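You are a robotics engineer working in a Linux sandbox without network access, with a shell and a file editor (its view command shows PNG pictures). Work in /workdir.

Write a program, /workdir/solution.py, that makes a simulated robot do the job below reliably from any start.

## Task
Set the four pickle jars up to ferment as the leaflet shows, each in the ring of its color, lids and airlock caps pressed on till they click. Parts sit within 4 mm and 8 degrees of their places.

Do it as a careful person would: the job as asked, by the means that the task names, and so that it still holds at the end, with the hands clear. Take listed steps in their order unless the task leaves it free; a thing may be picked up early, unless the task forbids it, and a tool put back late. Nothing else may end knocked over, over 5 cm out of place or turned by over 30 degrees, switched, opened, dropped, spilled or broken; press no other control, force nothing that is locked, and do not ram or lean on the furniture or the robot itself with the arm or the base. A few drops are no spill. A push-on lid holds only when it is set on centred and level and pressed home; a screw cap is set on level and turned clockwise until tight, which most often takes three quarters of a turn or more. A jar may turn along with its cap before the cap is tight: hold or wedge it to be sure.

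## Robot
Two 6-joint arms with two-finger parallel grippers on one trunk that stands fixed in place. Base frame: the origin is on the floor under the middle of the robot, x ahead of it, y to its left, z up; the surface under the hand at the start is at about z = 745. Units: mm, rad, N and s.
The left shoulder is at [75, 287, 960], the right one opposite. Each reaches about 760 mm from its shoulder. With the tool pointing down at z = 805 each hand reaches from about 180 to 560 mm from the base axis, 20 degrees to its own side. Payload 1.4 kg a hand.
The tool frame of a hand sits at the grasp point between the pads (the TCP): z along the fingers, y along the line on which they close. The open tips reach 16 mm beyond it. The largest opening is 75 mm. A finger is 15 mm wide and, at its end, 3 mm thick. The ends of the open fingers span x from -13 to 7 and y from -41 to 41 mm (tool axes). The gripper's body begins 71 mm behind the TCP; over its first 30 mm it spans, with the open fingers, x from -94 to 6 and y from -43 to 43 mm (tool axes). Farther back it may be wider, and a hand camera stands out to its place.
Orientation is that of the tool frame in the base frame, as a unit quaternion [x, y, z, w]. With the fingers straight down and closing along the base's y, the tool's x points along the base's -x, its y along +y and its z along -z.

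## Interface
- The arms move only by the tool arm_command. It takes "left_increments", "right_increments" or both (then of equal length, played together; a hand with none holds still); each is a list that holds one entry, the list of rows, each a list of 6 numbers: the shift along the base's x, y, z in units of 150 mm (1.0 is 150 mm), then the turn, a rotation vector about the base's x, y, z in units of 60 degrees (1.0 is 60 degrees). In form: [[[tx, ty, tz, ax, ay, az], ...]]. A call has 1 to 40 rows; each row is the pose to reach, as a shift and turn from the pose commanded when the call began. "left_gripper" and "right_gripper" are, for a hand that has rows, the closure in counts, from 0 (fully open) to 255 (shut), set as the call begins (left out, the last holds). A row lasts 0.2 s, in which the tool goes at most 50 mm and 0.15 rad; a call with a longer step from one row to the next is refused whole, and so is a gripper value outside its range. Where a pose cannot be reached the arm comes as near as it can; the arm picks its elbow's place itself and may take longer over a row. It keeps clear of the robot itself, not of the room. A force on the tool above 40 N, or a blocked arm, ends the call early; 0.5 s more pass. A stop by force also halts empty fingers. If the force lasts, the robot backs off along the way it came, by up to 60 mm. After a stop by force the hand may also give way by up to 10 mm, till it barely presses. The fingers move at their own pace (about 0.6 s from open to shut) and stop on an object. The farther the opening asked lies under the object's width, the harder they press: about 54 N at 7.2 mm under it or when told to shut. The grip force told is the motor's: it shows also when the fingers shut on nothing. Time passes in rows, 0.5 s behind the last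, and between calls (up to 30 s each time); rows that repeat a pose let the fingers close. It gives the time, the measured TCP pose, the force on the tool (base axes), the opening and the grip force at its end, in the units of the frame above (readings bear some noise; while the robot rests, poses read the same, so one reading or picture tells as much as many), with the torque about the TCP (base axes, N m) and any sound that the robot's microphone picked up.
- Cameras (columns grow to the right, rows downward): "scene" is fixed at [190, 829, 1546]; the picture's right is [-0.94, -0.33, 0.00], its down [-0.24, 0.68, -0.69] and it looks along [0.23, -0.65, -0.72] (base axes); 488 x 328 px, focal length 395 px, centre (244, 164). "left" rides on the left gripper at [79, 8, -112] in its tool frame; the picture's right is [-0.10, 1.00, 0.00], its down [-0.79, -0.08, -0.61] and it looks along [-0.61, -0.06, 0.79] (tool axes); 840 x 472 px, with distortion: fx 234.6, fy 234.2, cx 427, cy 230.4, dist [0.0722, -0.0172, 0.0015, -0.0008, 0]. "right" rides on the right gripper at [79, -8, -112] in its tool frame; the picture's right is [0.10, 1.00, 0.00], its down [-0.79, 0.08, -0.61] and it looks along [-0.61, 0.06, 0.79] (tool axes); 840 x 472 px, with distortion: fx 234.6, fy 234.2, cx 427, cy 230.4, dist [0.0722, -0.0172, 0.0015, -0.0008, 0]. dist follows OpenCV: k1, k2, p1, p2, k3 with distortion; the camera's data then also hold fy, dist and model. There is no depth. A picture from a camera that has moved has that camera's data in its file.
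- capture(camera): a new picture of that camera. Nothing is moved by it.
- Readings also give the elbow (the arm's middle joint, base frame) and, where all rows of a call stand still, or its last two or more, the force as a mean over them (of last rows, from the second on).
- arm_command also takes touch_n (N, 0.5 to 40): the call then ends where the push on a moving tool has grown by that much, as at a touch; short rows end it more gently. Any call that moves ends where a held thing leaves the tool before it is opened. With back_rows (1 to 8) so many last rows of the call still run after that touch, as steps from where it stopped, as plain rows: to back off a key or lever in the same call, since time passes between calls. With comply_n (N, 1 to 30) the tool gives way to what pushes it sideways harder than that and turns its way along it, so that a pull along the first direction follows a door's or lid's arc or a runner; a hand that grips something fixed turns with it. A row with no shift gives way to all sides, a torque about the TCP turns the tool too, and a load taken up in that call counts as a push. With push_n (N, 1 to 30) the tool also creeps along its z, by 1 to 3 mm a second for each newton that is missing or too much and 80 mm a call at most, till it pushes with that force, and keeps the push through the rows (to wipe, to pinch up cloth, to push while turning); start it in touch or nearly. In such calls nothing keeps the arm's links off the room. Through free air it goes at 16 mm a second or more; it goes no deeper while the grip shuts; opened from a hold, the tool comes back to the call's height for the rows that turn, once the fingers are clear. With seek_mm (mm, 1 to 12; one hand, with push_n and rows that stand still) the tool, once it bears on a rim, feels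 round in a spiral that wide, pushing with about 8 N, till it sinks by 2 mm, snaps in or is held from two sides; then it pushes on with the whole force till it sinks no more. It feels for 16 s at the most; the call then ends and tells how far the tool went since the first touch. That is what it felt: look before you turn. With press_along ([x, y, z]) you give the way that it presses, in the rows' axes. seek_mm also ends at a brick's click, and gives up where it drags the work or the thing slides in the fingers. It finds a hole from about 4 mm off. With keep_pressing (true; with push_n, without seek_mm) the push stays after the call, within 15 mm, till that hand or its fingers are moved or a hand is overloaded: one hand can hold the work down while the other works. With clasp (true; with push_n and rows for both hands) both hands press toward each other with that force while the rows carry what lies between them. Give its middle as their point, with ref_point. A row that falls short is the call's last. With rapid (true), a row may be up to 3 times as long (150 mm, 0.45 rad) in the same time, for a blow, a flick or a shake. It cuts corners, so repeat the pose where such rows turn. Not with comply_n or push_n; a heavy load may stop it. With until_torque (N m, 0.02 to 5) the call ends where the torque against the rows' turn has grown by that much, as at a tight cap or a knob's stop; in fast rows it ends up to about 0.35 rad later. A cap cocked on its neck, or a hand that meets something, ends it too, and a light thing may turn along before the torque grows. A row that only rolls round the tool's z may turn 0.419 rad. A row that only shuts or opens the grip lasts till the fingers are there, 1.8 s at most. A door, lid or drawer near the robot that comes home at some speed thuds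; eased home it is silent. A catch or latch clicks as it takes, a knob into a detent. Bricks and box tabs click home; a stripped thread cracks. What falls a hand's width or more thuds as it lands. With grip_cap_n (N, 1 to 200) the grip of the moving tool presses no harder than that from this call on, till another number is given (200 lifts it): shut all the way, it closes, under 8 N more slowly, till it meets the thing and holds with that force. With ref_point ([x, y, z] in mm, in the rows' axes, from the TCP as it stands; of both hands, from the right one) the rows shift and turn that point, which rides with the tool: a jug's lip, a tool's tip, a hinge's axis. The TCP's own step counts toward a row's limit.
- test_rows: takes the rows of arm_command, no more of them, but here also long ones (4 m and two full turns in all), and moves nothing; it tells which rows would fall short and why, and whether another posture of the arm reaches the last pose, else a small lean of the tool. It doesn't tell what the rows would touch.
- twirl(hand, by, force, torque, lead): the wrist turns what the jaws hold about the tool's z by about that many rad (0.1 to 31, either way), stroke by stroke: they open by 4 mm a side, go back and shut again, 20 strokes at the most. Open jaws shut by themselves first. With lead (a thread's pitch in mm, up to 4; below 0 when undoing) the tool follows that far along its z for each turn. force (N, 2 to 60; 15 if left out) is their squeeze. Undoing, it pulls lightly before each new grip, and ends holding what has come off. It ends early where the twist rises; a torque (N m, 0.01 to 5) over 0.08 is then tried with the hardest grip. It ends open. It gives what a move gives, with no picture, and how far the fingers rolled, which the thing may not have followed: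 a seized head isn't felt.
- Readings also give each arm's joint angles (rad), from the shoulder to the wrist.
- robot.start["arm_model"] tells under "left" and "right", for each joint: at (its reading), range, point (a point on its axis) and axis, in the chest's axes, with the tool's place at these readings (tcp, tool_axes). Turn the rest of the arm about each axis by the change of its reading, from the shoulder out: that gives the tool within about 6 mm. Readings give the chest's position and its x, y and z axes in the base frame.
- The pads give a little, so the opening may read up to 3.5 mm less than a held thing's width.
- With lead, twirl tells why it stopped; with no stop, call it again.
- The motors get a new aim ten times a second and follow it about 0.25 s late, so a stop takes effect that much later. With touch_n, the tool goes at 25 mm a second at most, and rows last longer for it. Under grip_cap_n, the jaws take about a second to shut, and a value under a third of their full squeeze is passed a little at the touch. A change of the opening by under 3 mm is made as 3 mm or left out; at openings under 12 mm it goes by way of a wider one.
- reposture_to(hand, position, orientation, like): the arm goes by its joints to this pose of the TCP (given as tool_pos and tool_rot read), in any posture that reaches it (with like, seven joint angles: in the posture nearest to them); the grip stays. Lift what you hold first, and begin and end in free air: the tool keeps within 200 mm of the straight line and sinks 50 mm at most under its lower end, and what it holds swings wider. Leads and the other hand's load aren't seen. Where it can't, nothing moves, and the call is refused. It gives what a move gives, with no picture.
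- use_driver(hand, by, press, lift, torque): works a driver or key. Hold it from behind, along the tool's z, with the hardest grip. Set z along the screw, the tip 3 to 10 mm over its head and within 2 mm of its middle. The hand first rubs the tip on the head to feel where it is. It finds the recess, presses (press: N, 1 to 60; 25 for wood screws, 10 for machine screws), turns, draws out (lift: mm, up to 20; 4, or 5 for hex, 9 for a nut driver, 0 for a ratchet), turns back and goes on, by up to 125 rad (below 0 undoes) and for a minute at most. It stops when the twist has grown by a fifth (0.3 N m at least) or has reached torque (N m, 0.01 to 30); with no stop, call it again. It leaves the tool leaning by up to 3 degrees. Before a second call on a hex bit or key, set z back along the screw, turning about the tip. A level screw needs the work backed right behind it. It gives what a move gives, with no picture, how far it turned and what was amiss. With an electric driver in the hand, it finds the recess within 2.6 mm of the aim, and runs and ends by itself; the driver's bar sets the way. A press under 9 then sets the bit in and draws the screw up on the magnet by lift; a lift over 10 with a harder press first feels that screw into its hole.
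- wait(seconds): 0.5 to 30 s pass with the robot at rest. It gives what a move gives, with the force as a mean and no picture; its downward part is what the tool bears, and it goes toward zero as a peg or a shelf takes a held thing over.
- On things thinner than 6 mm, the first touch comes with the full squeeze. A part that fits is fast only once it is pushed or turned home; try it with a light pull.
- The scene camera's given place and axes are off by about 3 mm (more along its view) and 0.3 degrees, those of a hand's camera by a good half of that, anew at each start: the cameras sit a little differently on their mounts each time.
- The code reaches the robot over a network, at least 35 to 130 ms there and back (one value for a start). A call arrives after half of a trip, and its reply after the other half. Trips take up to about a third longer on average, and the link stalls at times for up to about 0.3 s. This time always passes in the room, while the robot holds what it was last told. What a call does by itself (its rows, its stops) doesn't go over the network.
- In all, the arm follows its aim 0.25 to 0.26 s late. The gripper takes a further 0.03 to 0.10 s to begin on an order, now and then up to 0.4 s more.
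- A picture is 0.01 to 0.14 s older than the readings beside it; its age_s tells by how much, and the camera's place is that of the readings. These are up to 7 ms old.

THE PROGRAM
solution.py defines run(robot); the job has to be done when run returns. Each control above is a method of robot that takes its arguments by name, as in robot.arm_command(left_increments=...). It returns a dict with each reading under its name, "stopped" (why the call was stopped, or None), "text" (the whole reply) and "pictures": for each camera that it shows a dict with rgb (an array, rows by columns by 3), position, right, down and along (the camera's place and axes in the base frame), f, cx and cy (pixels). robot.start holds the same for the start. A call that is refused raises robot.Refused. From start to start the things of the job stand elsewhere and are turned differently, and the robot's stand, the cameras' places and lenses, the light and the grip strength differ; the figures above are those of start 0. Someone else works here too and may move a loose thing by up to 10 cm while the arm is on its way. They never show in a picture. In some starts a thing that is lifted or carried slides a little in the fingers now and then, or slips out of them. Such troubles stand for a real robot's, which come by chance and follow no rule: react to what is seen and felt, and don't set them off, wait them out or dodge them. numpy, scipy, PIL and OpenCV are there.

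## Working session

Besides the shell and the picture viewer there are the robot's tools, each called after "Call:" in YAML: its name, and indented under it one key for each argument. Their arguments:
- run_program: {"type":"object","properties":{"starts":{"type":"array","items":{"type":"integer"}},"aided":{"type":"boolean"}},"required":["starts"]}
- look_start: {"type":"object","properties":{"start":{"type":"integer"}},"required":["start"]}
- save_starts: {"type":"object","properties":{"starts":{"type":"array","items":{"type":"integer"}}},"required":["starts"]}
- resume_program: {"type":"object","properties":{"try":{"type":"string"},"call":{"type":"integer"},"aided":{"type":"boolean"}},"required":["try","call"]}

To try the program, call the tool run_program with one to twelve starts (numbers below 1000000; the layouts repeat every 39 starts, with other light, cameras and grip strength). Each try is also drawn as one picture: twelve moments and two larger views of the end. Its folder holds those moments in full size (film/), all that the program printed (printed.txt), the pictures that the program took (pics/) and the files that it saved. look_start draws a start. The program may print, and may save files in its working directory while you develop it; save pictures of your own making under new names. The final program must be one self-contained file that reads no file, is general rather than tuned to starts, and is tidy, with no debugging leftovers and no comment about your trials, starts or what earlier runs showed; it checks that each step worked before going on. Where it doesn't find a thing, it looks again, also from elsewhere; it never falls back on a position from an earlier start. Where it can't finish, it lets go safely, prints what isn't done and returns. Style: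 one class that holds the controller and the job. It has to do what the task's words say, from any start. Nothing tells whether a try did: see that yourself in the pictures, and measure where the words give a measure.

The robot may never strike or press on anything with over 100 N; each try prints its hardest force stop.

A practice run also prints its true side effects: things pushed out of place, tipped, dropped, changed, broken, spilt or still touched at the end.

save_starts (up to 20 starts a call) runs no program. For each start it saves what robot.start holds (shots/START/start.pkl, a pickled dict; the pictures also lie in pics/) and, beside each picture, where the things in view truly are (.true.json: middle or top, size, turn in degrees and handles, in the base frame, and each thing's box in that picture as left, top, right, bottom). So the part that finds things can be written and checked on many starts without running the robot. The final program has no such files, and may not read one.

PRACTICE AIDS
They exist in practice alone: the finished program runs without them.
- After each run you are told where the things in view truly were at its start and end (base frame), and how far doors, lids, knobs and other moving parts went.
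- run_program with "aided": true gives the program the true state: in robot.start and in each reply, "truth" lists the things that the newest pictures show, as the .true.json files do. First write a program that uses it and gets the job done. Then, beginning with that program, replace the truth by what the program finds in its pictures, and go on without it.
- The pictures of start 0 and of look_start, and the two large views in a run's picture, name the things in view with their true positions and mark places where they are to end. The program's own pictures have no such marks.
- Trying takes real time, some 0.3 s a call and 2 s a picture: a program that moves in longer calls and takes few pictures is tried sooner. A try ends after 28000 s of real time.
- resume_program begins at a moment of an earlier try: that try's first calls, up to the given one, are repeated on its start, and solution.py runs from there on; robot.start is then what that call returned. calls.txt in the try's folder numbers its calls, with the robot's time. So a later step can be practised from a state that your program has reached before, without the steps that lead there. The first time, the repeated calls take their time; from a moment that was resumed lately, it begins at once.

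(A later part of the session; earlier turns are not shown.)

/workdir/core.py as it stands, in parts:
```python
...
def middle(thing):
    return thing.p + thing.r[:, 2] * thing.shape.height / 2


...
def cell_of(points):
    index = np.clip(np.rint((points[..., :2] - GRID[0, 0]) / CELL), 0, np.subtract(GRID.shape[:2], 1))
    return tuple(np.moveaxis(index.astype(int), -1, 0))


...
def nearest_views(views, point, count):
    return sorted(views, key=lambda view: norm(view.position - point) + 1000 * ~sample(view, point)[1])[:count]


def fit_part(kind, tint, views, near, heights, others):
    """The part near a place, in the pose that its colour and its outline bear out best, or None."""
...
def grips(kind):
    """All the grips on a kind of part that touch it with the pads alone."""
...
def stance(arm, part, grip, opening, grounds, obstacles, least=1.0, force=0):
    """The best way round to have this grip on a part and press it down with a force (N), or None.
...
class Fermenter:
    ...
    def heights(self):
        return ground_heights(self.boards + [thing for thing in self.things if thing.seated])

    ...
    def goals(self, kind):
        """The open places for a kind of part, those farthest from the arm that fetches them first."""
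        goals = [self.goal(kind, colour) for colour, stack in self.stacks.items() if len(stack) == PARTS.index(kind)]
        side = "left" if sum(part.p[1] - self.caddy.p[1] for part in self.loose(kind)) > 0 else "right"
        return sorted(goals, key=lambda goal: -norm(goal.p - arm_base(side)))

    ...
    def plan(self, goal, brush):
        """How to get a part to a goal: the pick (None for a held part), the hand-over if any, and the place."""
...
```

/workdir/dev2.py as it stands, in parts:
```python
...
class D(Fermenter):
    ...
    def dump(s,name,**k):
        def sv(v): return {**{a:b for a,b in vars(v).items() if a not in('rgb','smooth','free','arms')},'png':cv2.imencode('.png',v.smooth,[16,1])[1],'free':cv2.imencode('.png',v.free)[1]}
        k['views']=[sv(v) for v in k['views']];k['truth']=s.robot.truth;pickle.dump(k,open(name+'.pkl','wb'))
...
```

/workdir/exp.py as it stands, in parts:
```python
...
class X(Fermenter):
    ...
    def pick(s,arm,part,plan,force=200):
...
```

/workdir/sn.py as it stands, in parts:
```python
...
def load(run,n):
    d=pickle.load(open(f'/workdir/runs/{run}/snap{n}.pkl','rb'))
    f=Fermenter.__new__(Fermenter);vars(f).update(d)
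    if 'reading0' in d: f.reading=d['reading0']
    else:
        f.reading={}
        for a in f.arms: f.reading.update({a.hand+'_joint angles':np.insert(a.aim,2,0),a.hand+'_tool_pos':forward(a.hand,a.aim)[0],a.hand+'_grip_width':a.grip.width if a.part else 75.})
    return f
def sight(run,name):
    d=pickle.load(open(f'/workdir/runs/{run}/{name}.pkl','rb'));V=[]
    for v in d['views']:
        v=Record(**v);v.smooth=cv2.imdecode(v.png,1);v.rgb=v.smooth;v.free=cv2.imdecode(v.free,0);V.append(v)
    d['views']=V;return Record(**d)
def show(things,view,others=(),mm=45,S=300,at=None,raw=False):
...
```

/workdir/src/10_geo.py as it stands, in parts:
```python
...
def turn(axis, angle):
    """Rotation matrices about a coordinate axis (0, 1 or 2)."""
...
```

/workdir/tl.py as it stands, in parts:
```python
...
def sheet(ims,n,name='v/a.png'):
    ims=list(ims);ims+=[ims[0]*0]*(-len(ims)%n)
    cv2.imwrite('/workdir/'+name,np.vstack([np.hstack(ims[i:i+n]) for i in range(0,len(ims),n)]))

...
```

View /workdir/runs/039_start2007/film.png

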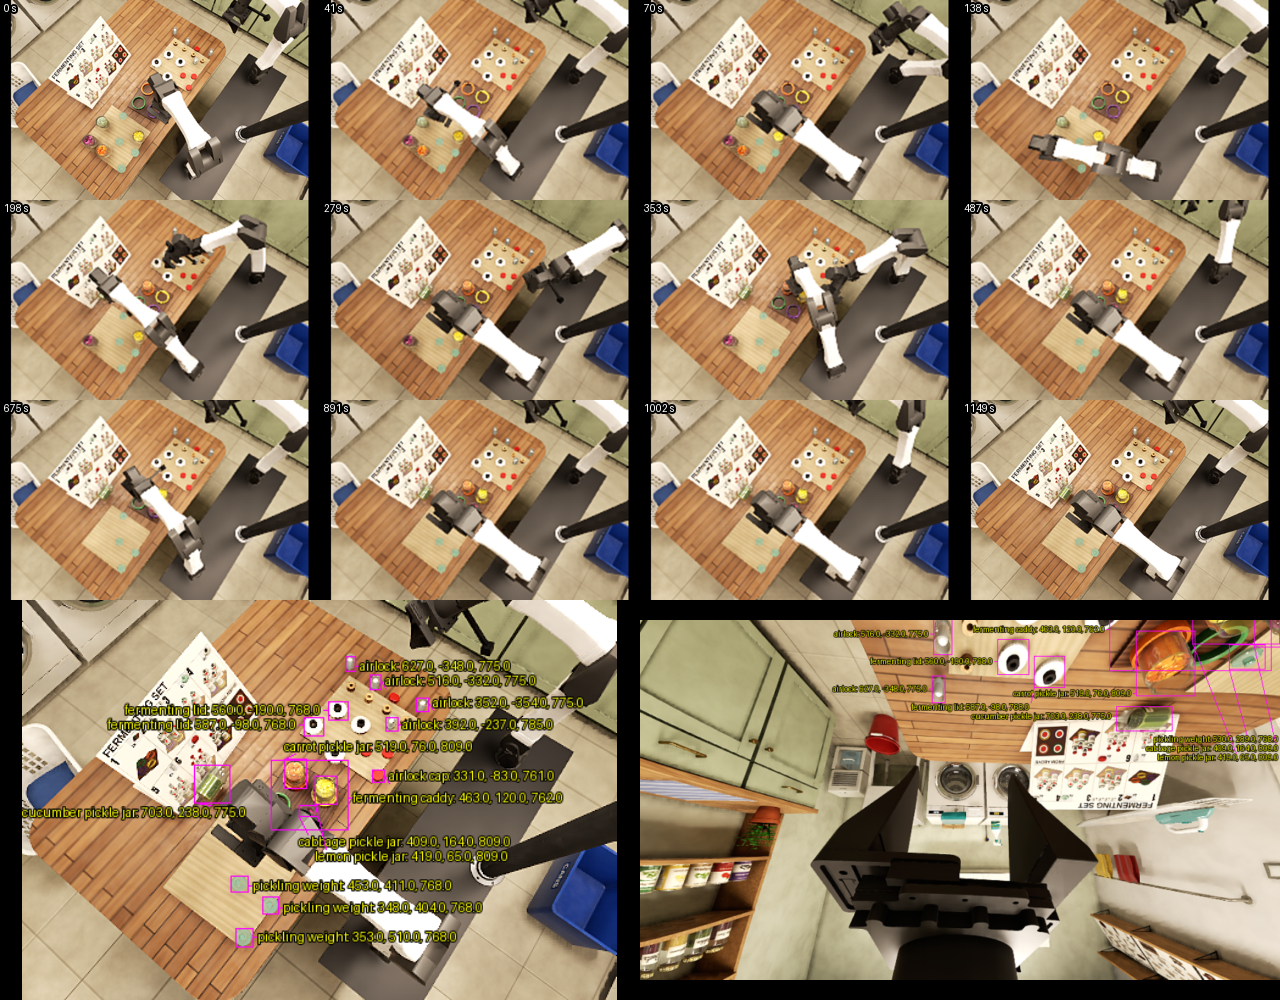

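```bash
cd /workdir && for d in 024_start53 028_start71 030_start51 033_start101 033_start60 035_start166 035_start169 035_start185 039_start2020; do echo "$d: $(grep -h slipped runs/$d/printed.txt | tr '\n' ';') $(grep -h -A8 'Setback.*slipped' runs/$d/log.txt | grep -m1 FETCH | cut -c1-80) $(grep -h END runs/$d/printed.txt | cut -c1-20)"; done; cat src/50_find*
```

```text
024_start53: Setback: the weight has slipped out of the left hand; 226 FETCH weight right [454.4 118.4 769. ] tilt 1 lean 29 w16 h32 gap 14.0 t=437 END [5, 5, 5, 5] cal
028_start71: Setback: the jar has slipped out of the left hand;  END [1, 1, 0, 1] cal
030_start51: Setback: the jar has slipped out of the right hand; 105 FETCH jar right [381.3 150.2 804.3] tilt 0 lean 37 w60 h60 gap 14.0 t=231 cp END [5, 5, 5, 5] cal
033_start101: Setback: the jar has slipped out of the left hand;Setback: the weight has slipped out of the left hand; 237 FETCH jar left [531.2  47.1 808.8] tilt 90 lean 61 w60 h71 gap 5.8 t=355 cpu END [5, 5, 5, 5] cal
033_start60: Setback: the jar has slipped out of the left hand; 260 FETCH jar left [637.9 432.4 799.4] tilt 14 lean 53 w60 h71 gap 14.0 t=414 cp END [5, 5, 5, 5] cal
035_start166: Setback: the jar has slipped out of the left hand;Setback: the jar has slipped out of the left hand;Setback: the weight has slipped out of the left hand;Setback: the weight has slipped out of the left hand; 254 FETCH jar left [558.1 397.2 804.2] tilt 1 lean 21 w60 h70 gap 14.0 t=407 cpu END [5, 5, 5, 5] cal
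035_start169: Setback: the weight has slipped out of the left hand; 327 FETCH weight left [349.7 241.7 768.9] tilt 0 lean 21 w16 h32 gap 14.0 t=510  END [5, 5, 5, 5] cal
035_start185: Setback: the jar has slipped out of the left hand;Setback: the jar has slipped out of the left hand; 165 FETCH jar left [507.7 323.2 803.7] tilt 0 lean 21 w60 h60 gap 14.0 t=240 cpu END [5, 5, 5, 5] cal
039_start2020: Setback: the jar has slipped out of the left hand; 222 FETCH jar left [586.2 228.1 799.7] tilt 18 lean 45 w60 h61 gap 14.0 t=337 cp END [5, 5, 5, 5] cal
# ------------------------------------------------------------------------------ finding things
# Each pixel is shared out among tints by how near it is to their sample colours.

PALETTE = {
    "table": [(215, 158, 118), (111, 71, 40), (207, 148, 99), (145, 100, 64)],
    "board": [(83, 67, 42), (263, 241, 178), (249, 226, 163), (191, 171, 117)],
    "caddy": [(136, 102, 90), (102, 59, 37), (103, 68, 53)],
    "mint": [(100, 129, 108), (121, 128, 97), (147, 177, 158)],
    "white": [(269, 266, 265), (104, 90, 65), (204, 178, 169)],
    "black": [(108, 104, 101), (65, 56, 47)],
    "grey": [(107, 94, 73), (176, 169, 166), (134, 124, 111)],
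    "red": [(237, 144, 121), (204, 58, 42), (185, 76, 57), (157, 28, 17)],
    "green": [(119, 160, 95), (149, 157, 107), (18, 29, 6), (87, 79, 45)],
    "orange": [(145, 84, 45), (262, 205, 117), (123, 42, 8), (264, 172, 72)],
    "purple": [(89, 61, 54), (97, 49, 59), (47, 12, 37), (174, 127, 152), (155, 92, 167)],
    "yellow": [(106, 73, 9), (267, 254, 109), (124, 96, 45), (209, 197, 117)],
}
# For each kind of part: its tints, the heights above ground at which it shows, and rings (radius, height) inside it.
LOOKS = {
    "jar": ("", (28, 50, 62), [(25, 6), (25, 25), (25, 45), (25, 64), (12, 64)]),
    "weight": ("mint", (5, 14), [(20, 1.5), (20, 7), (6, 14), (6, 23)]),
    "lid": ("white black", (8, 18), [(28, 3), (28, 12), (20, 12), (11, 24)]),
    "airlock": ("grey white", (14, 26, 42), [(2, 3), (2, 11), (12, 21), (12, 33), (12, 46), (12, 57)]),
    "cap": ("red", (5, 12), [(16, 1.5), (16, 11), (8, 6)]),
}
WOOD = 132 * np.array([1.39, 1.0, 0.655])
CELL = 4.0
GRID = np.stack(np.meshgrid(np.arange(150, 900, CELL), np.arange(-760, 760, CELL), indexing="ij"), -1)


@functools.cache
def tint_table():
    """The share of each tint for every colour of 6 bits a channel."""
    def feature(rgb):
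        return np.float32(np.log(np.add(rgb, 12.0)) @ [[12, 0, 4 / 3], [-12, 10, 4 / 3], [0, -10, 4 / 3]])

    colours = feature(np.indices((64, 64, 64)).reshape(3, -1).T * 4 + 1.5)
    near = np.array([functools.reduce(np.logaddexp, (-np.sum((colours - sample)**2, 1) for sample in feature(samples)))
                     for samples in PALETTE.values()]).T
    near = np.exp(near - near.max(1, keepdims=True))
    return near / near.sum(1, keepdims=True)


@functools.cache
def tints(names):
    """For every colour, the joint share of the named tints."""
    return tint_table()[:, [list(PALETTE).index(name) for name in names.split()]].sum(1)


def colour_code(rgb):
    """The place of colours in the tint table."""
    return np.int32(rgb) // 4 @ np.int32([4096, 64, 1])


def smoothed(rgb, balance):
    return cv2.transform(cv2.GaussianBlur(rgb, (0, 0), 0.6), np.diag(balance))


def sample(view, points):
    """The colours at which points appear in a view, and whether they are in it and clear of the hands."""
    pixels, depth = project(view, points)
    inside = np.clip(pixels, 0, view.size - 1)
    u, v = np.moveaxis(np.rint(inside).astype(int), -1, 0)
    return view.smooth[v, u], (depth > 40) & (inside == pixels).all(-1) & (view.free[v, u] > 0)


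def white_balance(views):
    """The gains that give the table its own colour and brightness in these views of one camera."""
    balance, points = np.ones(3), np.insert(patch((300, 750), (-550, 550))[::23], 2, TABLE, 1)
    colours = np.vstack([colours[shown] for colours, shown in (sample(view, points) for view in views)])
    for _ in range(3):
        wood = colours[tints("table")[colour_code(np.minimum(colours * balance, 255))] > 0.5] + 1.0
        balance = WOOD / np.median(wood / wood[:, 1:2], 0) / np.median(wood[:, 1])
    return balance


def unhidden(view, solids):
    """A mask of the pixels in which none of the solids shows."""
    width, height = view.size
    pixels = np.mgrid[4:height:8, 4:width:8][::-1].reshape(2, -1).T
    rays = np.c_[unproject(view, pixels), np.ones(len(pixels))] @ view.rotation.T
    hidden = blocked(view.position, view.position + 900 * rays, solids).reshape(height // 8, -1)
    return np.uint8(cv2.resize(np.float32(hidden), (width, height)) < 0.02)


def mask_hands(view):
    """Gives a view the solids of both hands, and a mask of the pixels in which neither shows."""
    view.hands = np.concatenate([
        placed(loft_solids(hand_lofts(arm.hand, opening)[2 * (arm.hand == view.hand):], 1.5),
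               *true_pose(arm.hand, arm.error, q)) for arm, q, opening in view.arms])
    view.free = unhidden(view, view.hands)


def colour_votes(views, points, table):
    """What a colour table says of points, as a mean over the views in which the nearer count more."""
    total, seen = 0, 0.1
    for view in views:
        colours, shown = sample(view, points)
        weight = np.float32(shown * 300.0**2 / np.maximum(np.sum((points - view.position)**2, -1), 200**2))
        total, seen = total + table[colour_code(colours)].T * weight.T, seen + weight.T
    return (total / seen).T


def tint_maps(views, heights):
    """For each tint, its share in each cell of the grid at these heights."""
    shares = colour_votes(views, np.dstack([GRID, np.broadcast_to(heights, GRID.shape[:2])]), tint_table())
    return dict(zip(PALETTE, np.moveaxis(shares, -1, 0)))


def patch(x, y):
    """Points that fill a rectangle."""
    return np.mgrid[x[0] + 1:x[1]:2, y[0] + 1:y[1]:2].reshape(2, -1).T


def best_place(kind, layers, yaws):
    """A thing on the table, placed so that each layer's points gather the most from its map."""
    best, reach = None, int(max(norm(points).max() for points, _ in layers) / CELL) + 2
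    for yaw in np.radians(yaws):
        score = 0
        for points, values in layers:
            kernel = np.zeros((2 * reach + 1,) * 2, np.float32)
            np.add.at(kernel, tuple(np.rint(points @ turn(2, yaw)[:2, :2].T / CELL + reach).astype(int).T), 1)
            score = score + cv2.filter2D(values, -1, kernel / len(points), borderType=cv2.BORDER_CONSTANT)
        if not best or score.max() > best.score:
            best = thing_at(kind, [*GRID.reshape(-1, 2)[score.argmax()], TABLE], turn(2, yaw), score=score.max())
    return best


def settle(thing, views, others, spreads):
    """Fits a thing's outline by searches of narrowing spread."""
    for spread in spreads:
        move_to(thing, search(thing, views, spread_of(thing, *spread), others))
    return thing


def evidence(thing, views, others):
    """How much more of a thing's outline lies on edges than chance would have it."""
    share, total = support(all_marks(thing, views, 1, others))
    return (share - 0.4) * total


def find_caddy(views):
    shares, around = tint_maps(views, TABLE + 35), SPINS[:, :2, 0] * 35.5
    caddy = best_place("caddy", [(around + at, shares[colour]) for colour, at in RING_PLACES.items()], range(0, 360, 4))
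    return settle(caddy, views, [], [(3, 3, 0.02), (1.5, 1.5, 0.01)]) if caddy.score > 1 else None


def find_boards(views, top):
    """The plain board and the one with the sockets."""
    shares, boards = tint_maps(views, BOARD), []
    light = np.where(top, shares["board"] - shares["table"] - shares["caddy"], -0.5)
    inside, around = patch((-140, 140), (-135, 135)), patch((-156, 156), (-151, 151))
    for _ in range(2):
        board = best_place("board", [(inside, 3 * light), (around, -2 * light)], range(0, 180, 3))
        light[(np.abs((GRID - board.p[:2]) @ board.r[:2, :2]) < 140).all(-1)] = -1
        ways = [settle(thing_at(kind, board.p, board.r @ turn(2, k * np.pi / 2)), views, [],
                       [(3, 2, 0.02), (1.5, 1, 0.01)]) for kind, count in (("board", 2), ("rack", 4))
                for k in range(count)]
        boards.append(max(ways, key=lambda way: evidence(way, views, [])))
    return boards


def find_table(wood):
    """The cells of the table top, from the share of its tint in each."""
    pieces = ndimage.label(ndimage.binary_opening(ndimage.gaussian_filter(wood, 1.5) > 0.5, iterations=2))[0]
    cells = np.argwhere((pieces > 0) & (np.bincount(pieces.ravel()) > 1500)[pieces])[:, ::-1].astype(np.int32)
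    corners = np.int32(cv2.boxPoints(cv2.minAreaRect(cells)))
    return cv2.fillConvexPoly(np.zeros(wood.shape, np.uint8), corners, 1) > 0


def find_leaflet(wood, bare):
    """The leaflet that leans back from the bare table, and the cells that it covers."""
    paper = (1 - 2 * wood) * bare * (GRID[..., 0] > 500)
    edge = best_place("board", [(patch((0, 60), (-208, 208)), paper), (patch((-30, 0), (-230, 230)), -paper)],
                      range(-45, 46, 3))
    local = (GRID - edge.p[:2]) @ edge.r[:2, :2]
    return (obstacle([box((-8, 200), (-225, 225), (-100, 320))], edge.p, edge.r @ turn(1, 0.54)),
            (local[..., 0] > -20) & (np.abs(local[..., 1]) < 235 + 0.15 * local[..., 0]))


def ground_heights(grounds):
    """For each cell of the grid, the height of what a part would come to rest on."""
    heights = np.full(GRID.shape[:2], TABLE)
    for ground in grounds:
        for top in np.unique(ground.shape.blocks[:, 7]) + ground.p[2]:
            points = np.c_[GRID.reshape(-1, 2), np.full(heights.size, top - 3)]
            np.maximum(heights, top, where=distance(points, ground, 1.0).reshape(heights.shape) < -1.5, out=heights)
    return heights


def cell_of(points):
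    index = np.clip(np.rint((points[..., :2] - GRID[0, 0]) / CELL), 0, np.subtract(GRID.shape[:2], 1))
    return tuple(np.moveaxis(index.astype(int), -1, 0))


def core_points(kind):
    return np.vstack([np.c_[radius * SPINS[k % 2 * 2::4, :2, 0], np.full(9, height)]
                      for k, (radius, height) in enumerate(LOOKS[kind][2])])


def colour_match(views, points, tint, others):
    """How much of a tint the views show at sets of points, not counting those inside other things."""
    share, flat = colour_votes(views, points, tints(tint)), points.reshape(-1, 3)
    for other in others:
        if other.kind in PARTS and norm(middle(other) - flat[0]) < 130:
            share = share * (distance(flat, other, 5.0) > 2).reshape(share.shape)
    return share.mean(-1)


def resting_poses(kind, tint, views, near, heights, others):
    """The likeliest ways for a part to rest near a place, by its colour: parts, the best first."""
    figure, core, rim = SHAPES[kind], core_points(kind), rim_points(kind)
    tilts = {"jar": (18, 65, 90), "airlock": (65, 90)}.get(kind, (14, 26, 145))
    r = np.array([np.eye(3), turn(1, np.pi)] + [spin @ turn(1, np.radians(tilt)) for tilt in tilts
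                                                for spin in SPINS[::2 if 60 < tilt < 100 else 4]])
    centres, shifts = np.tile(near, (len(r), 1)), np.indices((3, 3)).reshape(2, -1).T - 1
    for step, keep in ((figure.span / 4, 24), (figure.span / 8, 14), (figure.span / 18, 14)):
        feet = centres[:, None] + step * shifts - apply(r, core.mean(0))[:, None, :2]
        feet = np.dstack([feet, np.zeros(feet.shape[:2])])
        edges = feet[:, :, None] + (rim @ r.transpose(0, 2, 1))[:, None]
        feet[..., 2] = (heights[cell_of(edges)] - edges[..., 2]).max(-1)
        score = colour_match(views, feet[:, :, None] + (core @ r.transpose(0, 2, 1))[:, None], tint, others)
        order = np.argsort(-score.max(1) - (r[:, 2, 2] > 0.999))[:keep]
        r, feet, score = r[order], feet[order, score.argmax(1)[order]], score.max(1)[order]
        centres = (feet + apply(r, core.mean(0)))[:, :2]
    return [thing_at(kind, feet[k], r[k], tint=tint, match=score[k]) for k in np.argsort(-score)]


def rate(part, views, others):
    """Notes how well a part's colour and outline are borne out; upside down is the less likely."""
    points = core_points(part.kind) @ part.r.T + part.p
    part.match = colour_match(views, points, part.tint, [other for other in others if other is not part])
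    part.support = support(all_marks(part, views, 1, others))[0]
    part.score = part.match * (part.support - 0.3) * (0.8 if part.r[2, 2] < -0.3 else 1)
    return part


def nearest_views(views, point, count):
    return sorted(views, key=lambda view: norm(view.position - point) + 1000 * ~sample(view, point)[1])[:count]


def fit_part(kind, tint, views, near, heights, others):
    """The part near a place, in the pose that its colour and its outline bear out best, or None."""
    def fit(pose):
        return rate(settle(pose, views, others, [(2.5, 2, 0.1), (1.2, 1.2, 0.04)]), views, others)

    def vary(twists):
        return max([best] + [fit(twisted(best, twist)) for twist in twists], key=lambda pose: pose.score)

    slides = np.linspace(-1, 1, 7) * SHAPES[kind].height / 3
    views = nearest_views(views, np.r_[near, heights[cell_of(near)] + 20], 9)
    poses, tried = resting_poses(kind, tint, views, near, heights, others), []
    if poses[0].match < 0.14:
        return None
    for pose in sorted(poses, key=lambda pose: pose.r[2, 2] < 0.999):
        if pose.match > 0.8 * poses[0].match and len(tried) < 5 and all(
                angle_between(pose.r[:, 2], other.r[:, 2]) > 0.2 for other in tried):
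            tried.append(fit(pose))
            if pose.support > 0.62 and pose.match > poses[0].match - 0.02 and pose.r[2, 2] > 0.99:
                break
    best = max(tried, key=lambda pose: pose.score)
    if best.r[2, 2] < 0.5 and best.support < 0.45 and best.match > 0.4:
        best = vary([np.r_[slide * (spin @ best.r[:, 2]), rotvec(spin)]
                     for spin in SPINS[::2] for slide in slides[4::2]])
    if 0.37 < best.support < 0.62:
        best = vary([np.r_[slide * best.r[:, 2], flip * best.r[:, 0]] for slide in slides for flip in (0, np.pi)]
                    if best.r[2, 2] < 0.8 else [np.r_[0, 0, 0, 0.2 * spin[:, 0]] for spin in SPINS[::9]])
    return best if best.score > 0.035 and best.support > 0.43 else None


def find_parts(wanted, views, area, leaflet, heights, known):
    """Up to the wanted number of parts of each kind and tint, in the area and apart from known things."""
    terrain, found = ndimage.grey_closing(ndimage.grey_opening(heights, 7), 7), []
    paper = placed(loft_solids([np.array([(320, 0, 1, -210, 210), (0, 0, 1, -210, 210)])], 10), leaflet.p, leaflet.r)
    plain = [copy_of(view, free=view.free & unhidden(view, paper)) for view in views]
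    for kind, tint, count in wanted:
        blur, fits = SHAPES[kind].radius / CELL / 2, []
        shares = [colour_votes(plain, np.dstack([GRID, terrain + height]), tints(tint)) for height in LOOKS[kind][1]]
        strength = area * np.max([ndimage.gaussian_filter(share, blur) - 0.7 * ndimage.gaussian_filter(share, 5 * blur)
                                  for share in shares], 0)
        for thing in known + found:
            if thing.kind in PARTS:
                strength[footprint(thing)] = 0
            elif thing.kind == "caddy" and kind == "jar":
                strength[norm(GRID - (thing.p + thing.r[:, :2] @ RING_PLACES[tint])[:2]) < 70] *= 0.4
        for _ in range(count + 4):
            near, peak, others = GRID.reshape(-1, 2)[strength.argmax()], strength.max(), known + found + fits
            if peak < (0.08 if len(fits) < count else 0.9 * min(part.strength for part in fits)):
                break
            part = fit_part(kind, tint, views, near, heights, others)
            if part and area[cell_of(middle(part))] and all(
                    norm(middle(part) - middle(other)) > 22 for other in others if other.kind in PARTS):
                part.strength = peak
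                strength[footprint(part)] = 0
                fits.append(part)
            strength[norm(GRID - near) < 1.3 * SHAPES[kind].radius] = 0
        fits = sorted(fits, key=lambda part: -part.score)[:count]
        for k, part in enumerate(fits):
            others = known + found + fits[:k] + fits[k + 1:]
            if part.r[2, 2] < 0.8 and any(norm(middle(part) - middle(other)) < 80 for other in fits[k + 1:] + fits[:k]):
                again = fit_part(kind, tint, views, middle(part)[:2], heights, others)
                fits[k] = again if again and again.score > part.score else part
        found += fits
    return found


def footprint(part):
    """The cells of the grid that a part takes up, with a margin."""
    points = np.c_[GRID.reshape(-1, 2), np.full(GRID[..., 0].size, middle(part)[2])]
    return distance(points, part, 9.0).reshape(GRID.shape[:2]) < 8


def faintest(part):
    """The least share of its outline on edges at which a part counts as seen."""
    return 0.28 if part.kind in SMALL else 0.42


def is_gone(part, view, others):
    """Whether a view shows the place of a part, but neither its colour nor its outline."""
    points = core_points(part.kind) @ part.r.T + part.p
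    colours, shown = sample(view, points)
    shown &= ~blocked(view.position, points, cover(part, view, others))
    return (shown.mean() > 0.7 and tints(part.tint)[colour_code(colours[shown])].mean() < 0.1
            and support(all_marks(part, [view], 1, others))[0] < faintest(part))


def refit(thing, views, others, spread):
    """Fits a thing near where it was; it is looked for farther off if that leaves it poorly borne out."""
    def fit(*spreads):
        pose = settle(copy_of(thing), views, rest, spreads)
        return support(all_marks(pose, views, 1, rest))[0], pose

    rest = [other for other in others if other is not thing]
    share, pose = fit(spread)
    if share < 0.6:
        wider, farther = fit(2.5 * np.array(spread), 0.6 * np.array(spread))
        if wider > share + 0.06:
            share, pose = wider, farther
    move_to(thing, pose)
    return share


def apart(a, b):
    """The distance between the middles of two poses of a part, and the angle between their axes."""
    return np.array([norm(middle(a) - middle(b)), angle_between(a.r[:, 2], b.r[:, 2])])


def in_place(part, goal):
    """Whether a part, as it is seen, sits at a goal."""
    off = middle(part) - middle(goal)
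    return norm(off[:2]) < 4.5 and abs(off[2]) < 4.5 and apart(part, goal)[1] < 0.12


def anchor(things, views, heights, calibration):
    """Corrects the calibration with the things' outlines and with what stands flat on the ground."""
    for _ in range(2):
        priors, spreads = [], []
        for thing in things:
            ground = heights[cell_of(thing.p)] if thing.kind in PARTS else TABLE
            flat = thing.kind not in PARTS or (thing.r[2, 2] > 0.997 and abs(thing.p[2] - ground) < 2.5)
            priors.append(thing_at(thing.kind, [*thing.p[:2], ground]) if flat else thing)
            spreads.append(spread_of(thing, 8, 0.4 if flat else 5, 0.01 if flat and thing.kind in PARTS else 0.05))
        adjust(things, spreads, views, [], priors, calibration)
```

```bash
cd /workdir && cat src/30_shapes*; cat tl.py
```

```text
# ------------------------------------------------------------------------------------ shapes
# A block is an upright prism with rounded corners and perhaps a bore: its middle x and y, half
# sides, corner radius, bore radius, low and high. Blocks take up room. Convex solids, given by
# 14 planes (outward normal and offset), hide what lies behind them. Circles (x, y, radius,
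# height) and walls (blocks) show as edges in a picture. All are in the thing's own frame.


def drum(radius, low, high, bore=-1e4, at=(0, 0)):
    return (*at, 0, 0, radius, bore, low, high)


def box(x, y, z):
    return (np.mean(x), np.mean(y), np.ptp(x) / 2, np.ptp(y) / 2, 0, -1e4, min(z), max(z))


def drum_solids(drums):
    around = np.arange(12) * np.pi / 6
    normals = np.c_[np.cos(around), np.sin(around)]
    planes = np.zeros((len(drums), 14, 4))
    planes[:, :12, :2] = normals
    planes[:, :12, 3] = -drums[:, :2] @ normals.T - 0.966 * drums[:, 4:5]
    planes[:, 12:, 2] = [-1, 1]
    planes[:, 12:, 3] = drums[:, 6:] * [1, -1]
    return planes


def shape(blocks, opaque=(), circles=(), walls=(), top=None):
    """The figures of a kind of thing; extent and span are its reach from its foot and its middle."""
    blocks = np.array(blocks, float)
    reach, height = norm(np.abs(blocks[:, :2]) + blocks[:, 2:4]) + blocks[:, 4], blocks[:, 7].max()
    corners = np.array([(-1, -1, 1), (1, -1, 1), (1, 1, 1), (-1, 1, 1)]) * top if top else np.zeros((0, 3))
    return Record(blocks=blocks, solids=drum_solids(np.reshape(opaque, (-1, 8))), walls=np.reshape(walls, (-1, 8)),
                  circles=[(0, 0, *circle)[-4:] for circle in circles], corners=corners, height=height,
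                  radius=blocks[:, 4].max(), extent=np.hypot(reach.max(), np.abs(blocks[:, 6:]).max()),
                  span=np.hypot(reach.max(), height / 2))


RING_PLACES = {"green": (-50, 50), "orange": (50, 50), "purple": (-50, -50), "yellow": (50, -50)}
RINGS = [drum(38.8, 15, 35, 32, at) for at in RING_PLACES.values()]
SOCKETS = [drum(13.6, 10, 30, at=(x, -95)) for x in (-105, -35, 35, 105)]
PLANK, WIDER_PLANK = (box((-140 - more, 140 + more), (-135 - more, 135 + more), (0, 10)) for more in (0, 2.5))
SHAPES = {
    "caddy": shape(RINGS + [box((-100, 100), (-100, 100), (0, 15))], RINGS,
                   [(*at, 38.8, height) for at in RING_PLACES.values() for height in (15.2, 35)], RINGS),
    "board": shape([PLANK], top=(140, 135, 10)),
    "rack": shape(SOCKETS + [PLANK], SOCKETS,
                  [(*socket[:2], *circle) for socket in SOCKETS for circle in ((13.6, 10.5), (13.6, 30), (5, 30))],
                  SOCKETS, (140, 135, 10)),
    "jar": shape([drum(30, 0, 66), drum(30, 66, 85, 27), drum(26, 85, 98, 24)], [drum(27.4, 0, 65.5)],
                 [(30, 2), (27.5, 65.5), (25.5, 98)], [drum(29.5, 3, 78), drum(25.7, 88, 97)]),
    "weight": shape([drum(22, 0, 8), drum(7.5, 8, 26)], [drum(21.7, 0.4, 7.7), drum(7.3, 8, 23.3)],
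                    [(21.7, 0.4), (21.8, 7.7), (7.6, 23.3)], [drum(21.8, 0, 8), drum(7.3, 9, 23)]),
    "lid": shape([drum(30, 0, 13), drum(12.7, 13, 26)], [drum(29.6, 0, 13), drum(12.4, 13, 26)],
                 [(29.6, 0), (30, 13), (12.4, 13.3), (12.6, 26)], [drum(30, 0, 13), drum(12.6, 13, 26)]),
    "airlock": shape([drum(4.5, 0, 18), drum(15, 18, 60)], [],
                     [(14.7, 60), (13.6, 18.6), (8.9, 49.3)],
                     [drum(14.8, 20, 59), drum(9, 26, 48)] + 3 * [drum(4.7, 0, 15)]),
    "cap": shape([drum(18, 0, 12)], [drum(17.5, 0.6, 11.4)],
                 [(17.7, 0.6), (17.5, 11.4), (15.3, 0.3)], [drum(17.6, 0, 11.7)]),
}
PARTS = ("jar", "weight", "lid", "airlock", "cap")
SEATS = {"jar": 15, "weight": 67, "lid": 88, "airlock": 8, "cap": 59}
VENTED_LID = copy_of(
    SHAPES["lid"], span=55,
    circles=SHAPES["lid"].circles + [(*rest, z + SEATS["airlock"]) for *rest, z in SHAPES["airlock"].circles],
    walls=np.vstack([SHAPES["lid"].walls, SHAPES["airlock"].walls + np.repeat([0, SEATS["airlock"]], [6, 2])]))


def thing_at(kind, p, r=np.eye(3), **more):
    """A thing of a kind, with its foot at p and its axis along the z of rotation r."""
    return Record(kind=kind, shape=SHAPES[kind], p=np.array(p, float), r=r, seated=kind not in PARTS,
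                  doubts=0, **more)


def obstacle(blocks, p=np.zeros(3), r=np.eye(3), kind="obstacle"):
    return Record(kind=kind, shape=shape(blocks), p=p, r=r)


def distance(points, thing, limit=70.0):
    """The signed distance of points from a thing, up to the limit."""
    blocks, result = thing.shape.blocks, np.full(len(points), limit)
    reach = blocks[:, 2:4] + blocks[:, 4:5]
    low = np.r_[(blocks[:, :2] - reach).min(0), blocks[:, 6].min()] - limit
    high = np.r_[(blocks[:, :2] + reach).max(0), blocks[:, 7].max()] + limit
    x, y, z = thing.r.T @ points.T - (thing.r.T @ thing.p)[:, None]
    near = np.flatnonzero((z < high[2]) & (x > low[0]) & (x < high[0]) & (y > low[1]) & (y < high[1]) & (z > low[2]))
    x, y, z = x[near], y[near], z[near]
    for at_x, at_y, half_x, half_y, radius, bore, bottom, top in blocks:
        out = corner(np.abs(x - at_x) - half_x, np.abs(y - at_y) - half_y)
        gap = corner(np.maximum(out - radius, bore - out), np.maximum(bottom - z, z - top))
        result[near] = np.minimum(result[near], gap)
    return result


def corner(a, b):
    """The signed distance from the corner of two square faces, given the distances from each."""
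    return np.sqrt(np.maximum(a, 0)**2 + np.maximum(b, 0)**2) + np.minimum(np.maximum(a, b), 0)


def rim_points(kind):
    """Points round the edges and walls of a part, in its own frame."""
    a = np.arange(10) * np.pi / 5
    return np.vstack([np.c_[radius * np.cos(a), radius * np.sin(a), np.full(10, height)]
                      for *_, radius, _, low, high in SHAPES[kind].blocks
                      for height in np.linspace(low, high, 2 + int((high - low) / 25))])


def placed(solids, p, r):
    normals = solids[..., :3] @ r.T
    return np.concatenate([normals, solids[..., 3:] - normals @ p[:, None]], -1)


def blocked(origin, points, solids):
    """Which points are hidden from the origin by any of the solids."""
    rays, planes = np.float32(points - origin), solids.transpose(1, 0, 2)
    start = np.float32(planes[..., :3] @ origin + planes[..., 3])
    rise = np.float32(planes[..., :3]) @ rays.T
    cross = -start[..., None] / np.where(np.abs(rise) < 1e-9, 1e-9, rise)
    enter = np.where(rise <= -1e-9, cross, 0).max(0)
    leave = np.where(rise > -1e-9, cross, 1).min(0)
    return (enter < np.minimum(leave, 1)).any(0)


# The hand is made of lofts: stacks of rectangles (z, x from, x to, y from, y to) in the tool frame.

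FINGER = np.array([(16, -4, 4, 0, 2.5), (0, -13, 5, 0, 5.5), (-20, -31, 6, 0, 12), (-38, -56, 6, 0, 18),
                   (-52, -90, 6, 0, 24), (-71, -90, 6, 0, 27)])
CAMERA = np.array([79.0, 0.0, -112.0])


def hand_lofts(hand, opening):
    """The camera, its stalk, the gripper's neck and body, and the two fingers."""
    y, finger = 8 * SIDE[hand], FINGER + [0, 0, 0, opening / 2, opening / 2]
    return [np.array(loft, float) for loft in (
        [(-109, 74, 97, y - 10, y + 10), (-132, 74, 97, y - 10, y + 10)],
        [(-120, -16, 74, y - 6, y + 6), (-132, -16, 74, y - 6, y + 6)],
        [(-90, -98, -16, -30, 30), (-190, -74, -16, -30, 30)],
        [(-59, -94, 6, -43, 43), (-90, -94, 6, -46, 46)],
        finger, finger[:, [0, 1, 2, 4, 3]] * [1, 1, 1, -1, -1])]


def loft_solids(lofts, grow):
    near, far = np.vstack([loft[:-1] for loft in lofts]), np.vstack([loft[1:] for loft in lofts])
    slope, sign = (far - near)[:, 1:] / (far - near)[:, :1], np.array([-1, 1, -1, 1])
    planes = np.zeros((len(near), 6, 4))
    planes[:, range(6), [0, 0, 1, 1, 2, 2]] = [*sign, 1, -1]
    planes[:, :4, 2] = -sign * slope
    planes[:, :, 3] = np.c_[-sign * (near[:, 1:] - slope * near[:, :1]), -near[:, 0], far[:, 0]] - grow
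    return planes[:, np.arange(14) % 6]


@functools.cache
def hand_points(hand, opening):
    """Points on the hand's skin, closest together at the fingertips."""
    points = []
    for loft in hand_lofts(hand, opening):
        levels = [z for z in (16, 11, 6, 0, -6, -13, -20, -29, -38, -120, -155) if loft[-1, 0] < z < loft[0, 0]]
        for z in {*levels, *loft[:, 0]}:
            x0, x1, y0, y1 = (np.interp(-z, -loft[:, 0], column) for column in loft.T[1:])
            step = min(9 + (16 - z) / 4, 26)
            xs, ys = (np.linspace(a, b, 1 + int(np.ceil((b - a) / step))) for a, b in ((x0, x1), (y0, y1)))
            points += [(x, y, z) for x in xs for y in ys if x in (x0, x1) or y in (y0, y1)]
    return np.array(points)


def links(hand, error, q):
    """The arm's links as rods: their ends and radii."""
    shoulder, elbow, knuckle, wrist = true_chain(hand, error, q)[:4]
    across = unit(np.cross(elbow - shoulder, knuckle - elbow))
    motor = wrist + 80 * unit(np.cross(wrist - knuckle, across))
    return [(shoulder, elbow, 45), (elbow, knuckle, 42), (knuckle, wrist, 40), (wrist, motor, 36)]


def arm_points(hand, error, q, opening, load):
    """Points of the arm, hand and load (tool frame) at each set of angles, and each one's radius."""
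    p, r = true_pose(hand, error, q)
    skin = np.vstack([hand_points(hand, round(opening)), load])
    points, radii = [p[:, None] + skin @ r.transpose(0, 2, 1)], [np.clip(-skin[:, 2] / 25 - 0.5, 0, 4)]
    shares = [0.8, 1], np.arange(1, 8) / 7, [0.5, 1], [0.5, 1]
    for (start, end, radius), share in zip(links(hand, error, q), shares):
        points.append(start[:, None] + (end - start)[:, None] * np.array(share)[:, None])
        radii.append(np.full(len(share), radius))
    return np.concatenate(points, 1), np.concatenate(radii)


def hand_blocks(hand, opening):
    return [box((min(a[1], b[1]), max(a[2], b[2])), (min(a[3], b[3]), max(a[4], b[4])), (a[0], b[0]))
            for loft in hand_lofts(hand, opening) for a, b in zip(loft, loft[1:])]


def arm_obstacles(arm, q, opening, kinds=("obstacle", "keep-out")):
    """An arm at these motor angles, as it is and as the motors have it: first the hands, then the links."""
    models = [(kind, NO_ERROR if kind == "keep-out" else arm.error) for kind in kinds]
    hands = [obstacle(hand_blocks(arm.hand, opening), *true_pose(arm.hand, error, q), kind) for kind, error in models]
    return hands + [obstacle([drum(radius, -radius, norm(end - start) + radius)], start, align(UP, end - start), kind)
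                    for kind, error in models for start, end, radius in links(arm.hand, error, q)]


TRUNK = obstacle([box((-80, 165), (-450, 450), (830, 892)), drum(30, 890, 1700)]
                 + [drum(62, 890, 1000, at=arm_base(hand)[:2]) for hand in SIDE])
TRUNK_KEEP_OUT = copy_of(TRUNK, kind="keep-out")
BODY = [TRUNK, TRUNK_KEEP_OUT]


# offline helpers
import pickle,time,sys
from core import *
np.set_printoptions(precision=2,suppress=True,linewidth=200)
def clear_of_hands(view):
    width, height = view.size
    pixels = np.mgrid[4:height:8, 4:width:8][::-1].reshape(2, -1).T
    rays = np.c_[unproject(view, pixels), np.ones(len(pixels))] @ view.rotation.T
    hidden = blocked(view.position, view.position + 900 * rays, view.hands).reshape(height // 8, -1)
    return np.uint8(cv2.resize(np.float32(hidden), (width, height)) < 0.02)
def mkview(l,lag=0.):
    p=l['pic'];h=l['h'];R=np.array([p['right'],p['down'],p['along']]).T;u,_,v=np.linalg.svd(R);R=u@v
    free=np.full(p['rgb'].shape[:2],255,np.uint8)
    poly=np.array([[350,180],[505,180],[640,305],[590,410],[560,472],[320,472],[285,410],[220,310]])
    cv2.fillPoly(free,[poly],0)
    return Record(hand=h,q=np.delete(l['r'][h+'_joint angles'],2),lag=lag,rgb=p['rgb'],told=(np.array(p['position']),R),position=np.array(p['position']),rotation=R,focal=np.array([p['f'],p['fy']]),centre=np.array([p['cx'],p['cy']]),dist=np.array(p['dist']),free=free,opening=l['r'][h+'_grip_width'],reading=l['r'])
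def loadviews(run):
    log=pickle.load(open(f'/workdir/runs/{run}/log.pkl','rb'));V=[];qc={}
    for l in log:
        if l['kind']=='move': qc[l['h']]=l['qc']
        else:
            v=mkview(l); v.lag=qc[l['h']]-v.q if l['h'] in qc else 0.; V.append(v)
    return V
def setposes(V,err,slack=None):
    for k,v in enumerate(V):
        v.position,v.rotation=camera_pose(v,err.reshape(2,-1)[int(v.hand=='right')])
        if slack is not None and k<len(slack): v.position=v.position+slack[k,:3];v.rotation=rot(slack[k,3:])@v.rotation
def prep(V):
    for v in V: v.size=np.array(v.rgb.shape[1::-1]);v.smooth=smoothed(v.rgb,np.ones(3));v.free=clear_of_hands(v)
    for h in SIDE:
        U=[v for v in V if v.hand==h];b=white_balance(U)
        for v in U: v.smooth=smoothed(v.rgb,b);v.balance=b
def thing(kind,centre,yaw=0,axis=UP):
    r=align(UP,unit(axis))@turn(2,np.radians(yaw))
    return thing_at(kind,np.array(centre,float)-r[:,2]*SHAPES[kind].height/2,r)
def draw(things,view,box=None,s=4,col=(0,255,0)):
    pts=[outline(t,view.position)[0] for t in things];uv,d=project(view,np.vstack(pts));uv=uv[d>0]
    if box is None:
        c=project(view,middle(things[0]))[0];w=max(np.abs(project(view,pts[0])[0]-c).max()*1.25,12)
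    else: c,w=box
    S=s if s>20 else int(2*w*s);k=S/(2*w)
    M=np.array([[-k,0,S/2+k*c[0]],[0,-k,S/2+k*c[1]]])
    im=cv2.warpAffine(view.rgb[...,::-1].copy(),M,(S,S),flags=cv2.INTER_CUBIC)
    for u in uv@M[:,:2].T+M[:,2]:
        if 0<=u[0]<S and 0<=u[1]<S: cv2.circle(im,(int(u[0]*8),int(u[1]*8)),8,col,-1,cv2.LINE_AA,3)
    return im
def sheet(ims,n,name='v/a.png'):
    ims=list(ims);ims+=[ims[0]*0]*(-len(ims)%n)
    cv2.imwrite('/workdir/'+name,np.vstack([np.hstack(ims[i:i+n]) for i in range(0,len(ims),n)]))

def survey(run):
    import os
    f=f'/workdir/runs/{run}/cal.pkl'
    if os.path.exists(f): V,cal=pickle.load(open(f,'rb'))
    else:
        V=pickle.load(open(f'/workdir/runs/{run}/views.pkl','rb'))
        for v in V: v.free=clear_of_hands(v)
        cal=calibrate(V);print(run,'median',cal.miss,len(cal.points))
        pickle.dump((V,cal),open(f,'wb'))
    prep(V);return V,cal

def loadworld(s,pre='019_start'):
    run=pre+str(s);V,cal=survey(run)
    cal,cad,B,P,top,leaf,poses=pickle.load(open(f'/workdir/runs/{run}/world.pkl','rb'))
    for v,(p,r) in zip(V,poses): v.position,v.rotation=p,r
    for t in [cad]+B+P: t.shape=SHAPES[t.kind]
    return V,cal,cad,B,P,top,leaf
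def truthmap(s,P):
    from truthlib import truth
    T=truth(int(s)%39)
    A=np.array([t['centre'] for t in T[1:]]);M=np.array([middle(p) for p in P]);j=norm(A[:,None]-M).argmin(1);ok=norm(A-M[j])<30
    z=A[:,0]+1j*A[:,1];w=M[j,0]+1j*M[j,1];c=np.polyfit(z[ok],w[ok],1)
    for t in T:
        u=np.polyval(c,t['centre'][0]+1j*t['centre'][1]);t['at']=np.array([u.real,u.imag,t['centre'][2]])
    return T
def crop(view,p,mm=45,S=160):
    uv,d=project(view,p)
    w=mm*view.focal[0]/max(d,1);k=S/(2*w)
    M=np.array([[-k,0,S/2+k*uv[0]],[0,-k,S/2+k*uv[1]]])
    return cv2.warpAffine(view.rgb[...,::-1].copy(),M,(S,S),flags=cv2.INTER_CUBIC)
def bestviews(V,p,n):
    return nearest_views(V,np.array(p),n)
```

```bash
cd /workdir && ls runs/039_start2007/*.pkl | tr '\n' ' ' | sed 's#runs/039_start2007/##g'; cat > t80.py <<'E'
from sn import *
class Refused(Exception): pass
run='039_start2007'
d=sight(run,'survey340');f=load(run,340)
V=d.views;print('leaflet',f.leaflet.p,np.degrees(np.arctan2(f.leaflet.r[1,1],f.leaflet.r[0,1]))-90)
p=np.array([703,238,775.])
print('local',(p-f.leaflet.p)@turn(2,np.arctan2(f.leaflet.r[1,1],f.leaflet.r[0,1])-np.pi/2),'area',f.area[cell_of(p)])
part=fit_part('jar','green',V,p[:2],f.heights(),f.things+f.boards)
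print(part and (middle(part),part.r[:,2],part.match,part.support,part.score))
U=nearest_views(V,p,8)
sheet([show([part],v,mm=90,S=280) for v in U],4)
f.things.append(part);f.setbacks=0
for g in f.goals('jar'):
    t=time.time();pl=f.plan(g,True);print(pl and (pl.pick.arm.hand,pl.pick.r[:,2],pl.meeting is not None),time.time()-t)
for arm in f.arms:
    print(arm.hand,[ (g.p.round(),round(s.gap,1)) for g in grips('jar') for s in [stance(arm,part,g,g.wide,f.grounds,[],0.5)] if s])
pickle.dump(part,open('/tmp/jar2007.pkl','wb'))
E
OMP_NUM_THREADS=1 python3 t80.py
```

```text
sight104.pkl sight108.pkl sight110.pkl sight115.pkl sight201.pkl sight206.pkl sight212.pkl sight215.pkl sight218.pkl sight227.pkl sight231.pkl sight236.pkl sight242.pkl sight245.pkl sight248.pkl sight251.pkl sight262.pkl sight78.pkl sight83.pkl sight89.pkl sight92.pkl sight95.pkl snap0.pkl snap104.pkl snap115.pkl snap117.pkl snap197.pkl snap206.pkl snap227.pkl snap236.pkl snap262.pkl snap340.pkl snap414.pkl snap485.pkl snap556.pkl snap630.pkl snap698.pkl snap74.pkl snap766.pkl snap83.pkl survey197.pkl survey340.pkl survey414.pkl survey485.pkl survey556.pkl survey630.pkl survey698.pkl survey74.pkl survey766.pkl leaflet [730. 152. 745.] 9.0
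local [-13.21  89.16  30.  ] area False
NoneTraceback (most recent call last):
  File "/workdir/t80.py", line 11, in <module>
    sheet([show([part],v,mm=90,S=280) for v in U],4)
           ~~~~^^^^^^^^^^^^^^^^^^^^^^
  File "/workdir/sn.py", line 18, in show
    p=middle(things[0]) if at is None else at
      ~~~~~~^^^^^^^^^^^
  File "/workdir/core.py", line 548, in middle
    return thing.p + thing.r[:, 2] * thing.shape.height / 2
           ^^^^^^^
AttributeError: 'NoneType' object has no attribute 'p'
```

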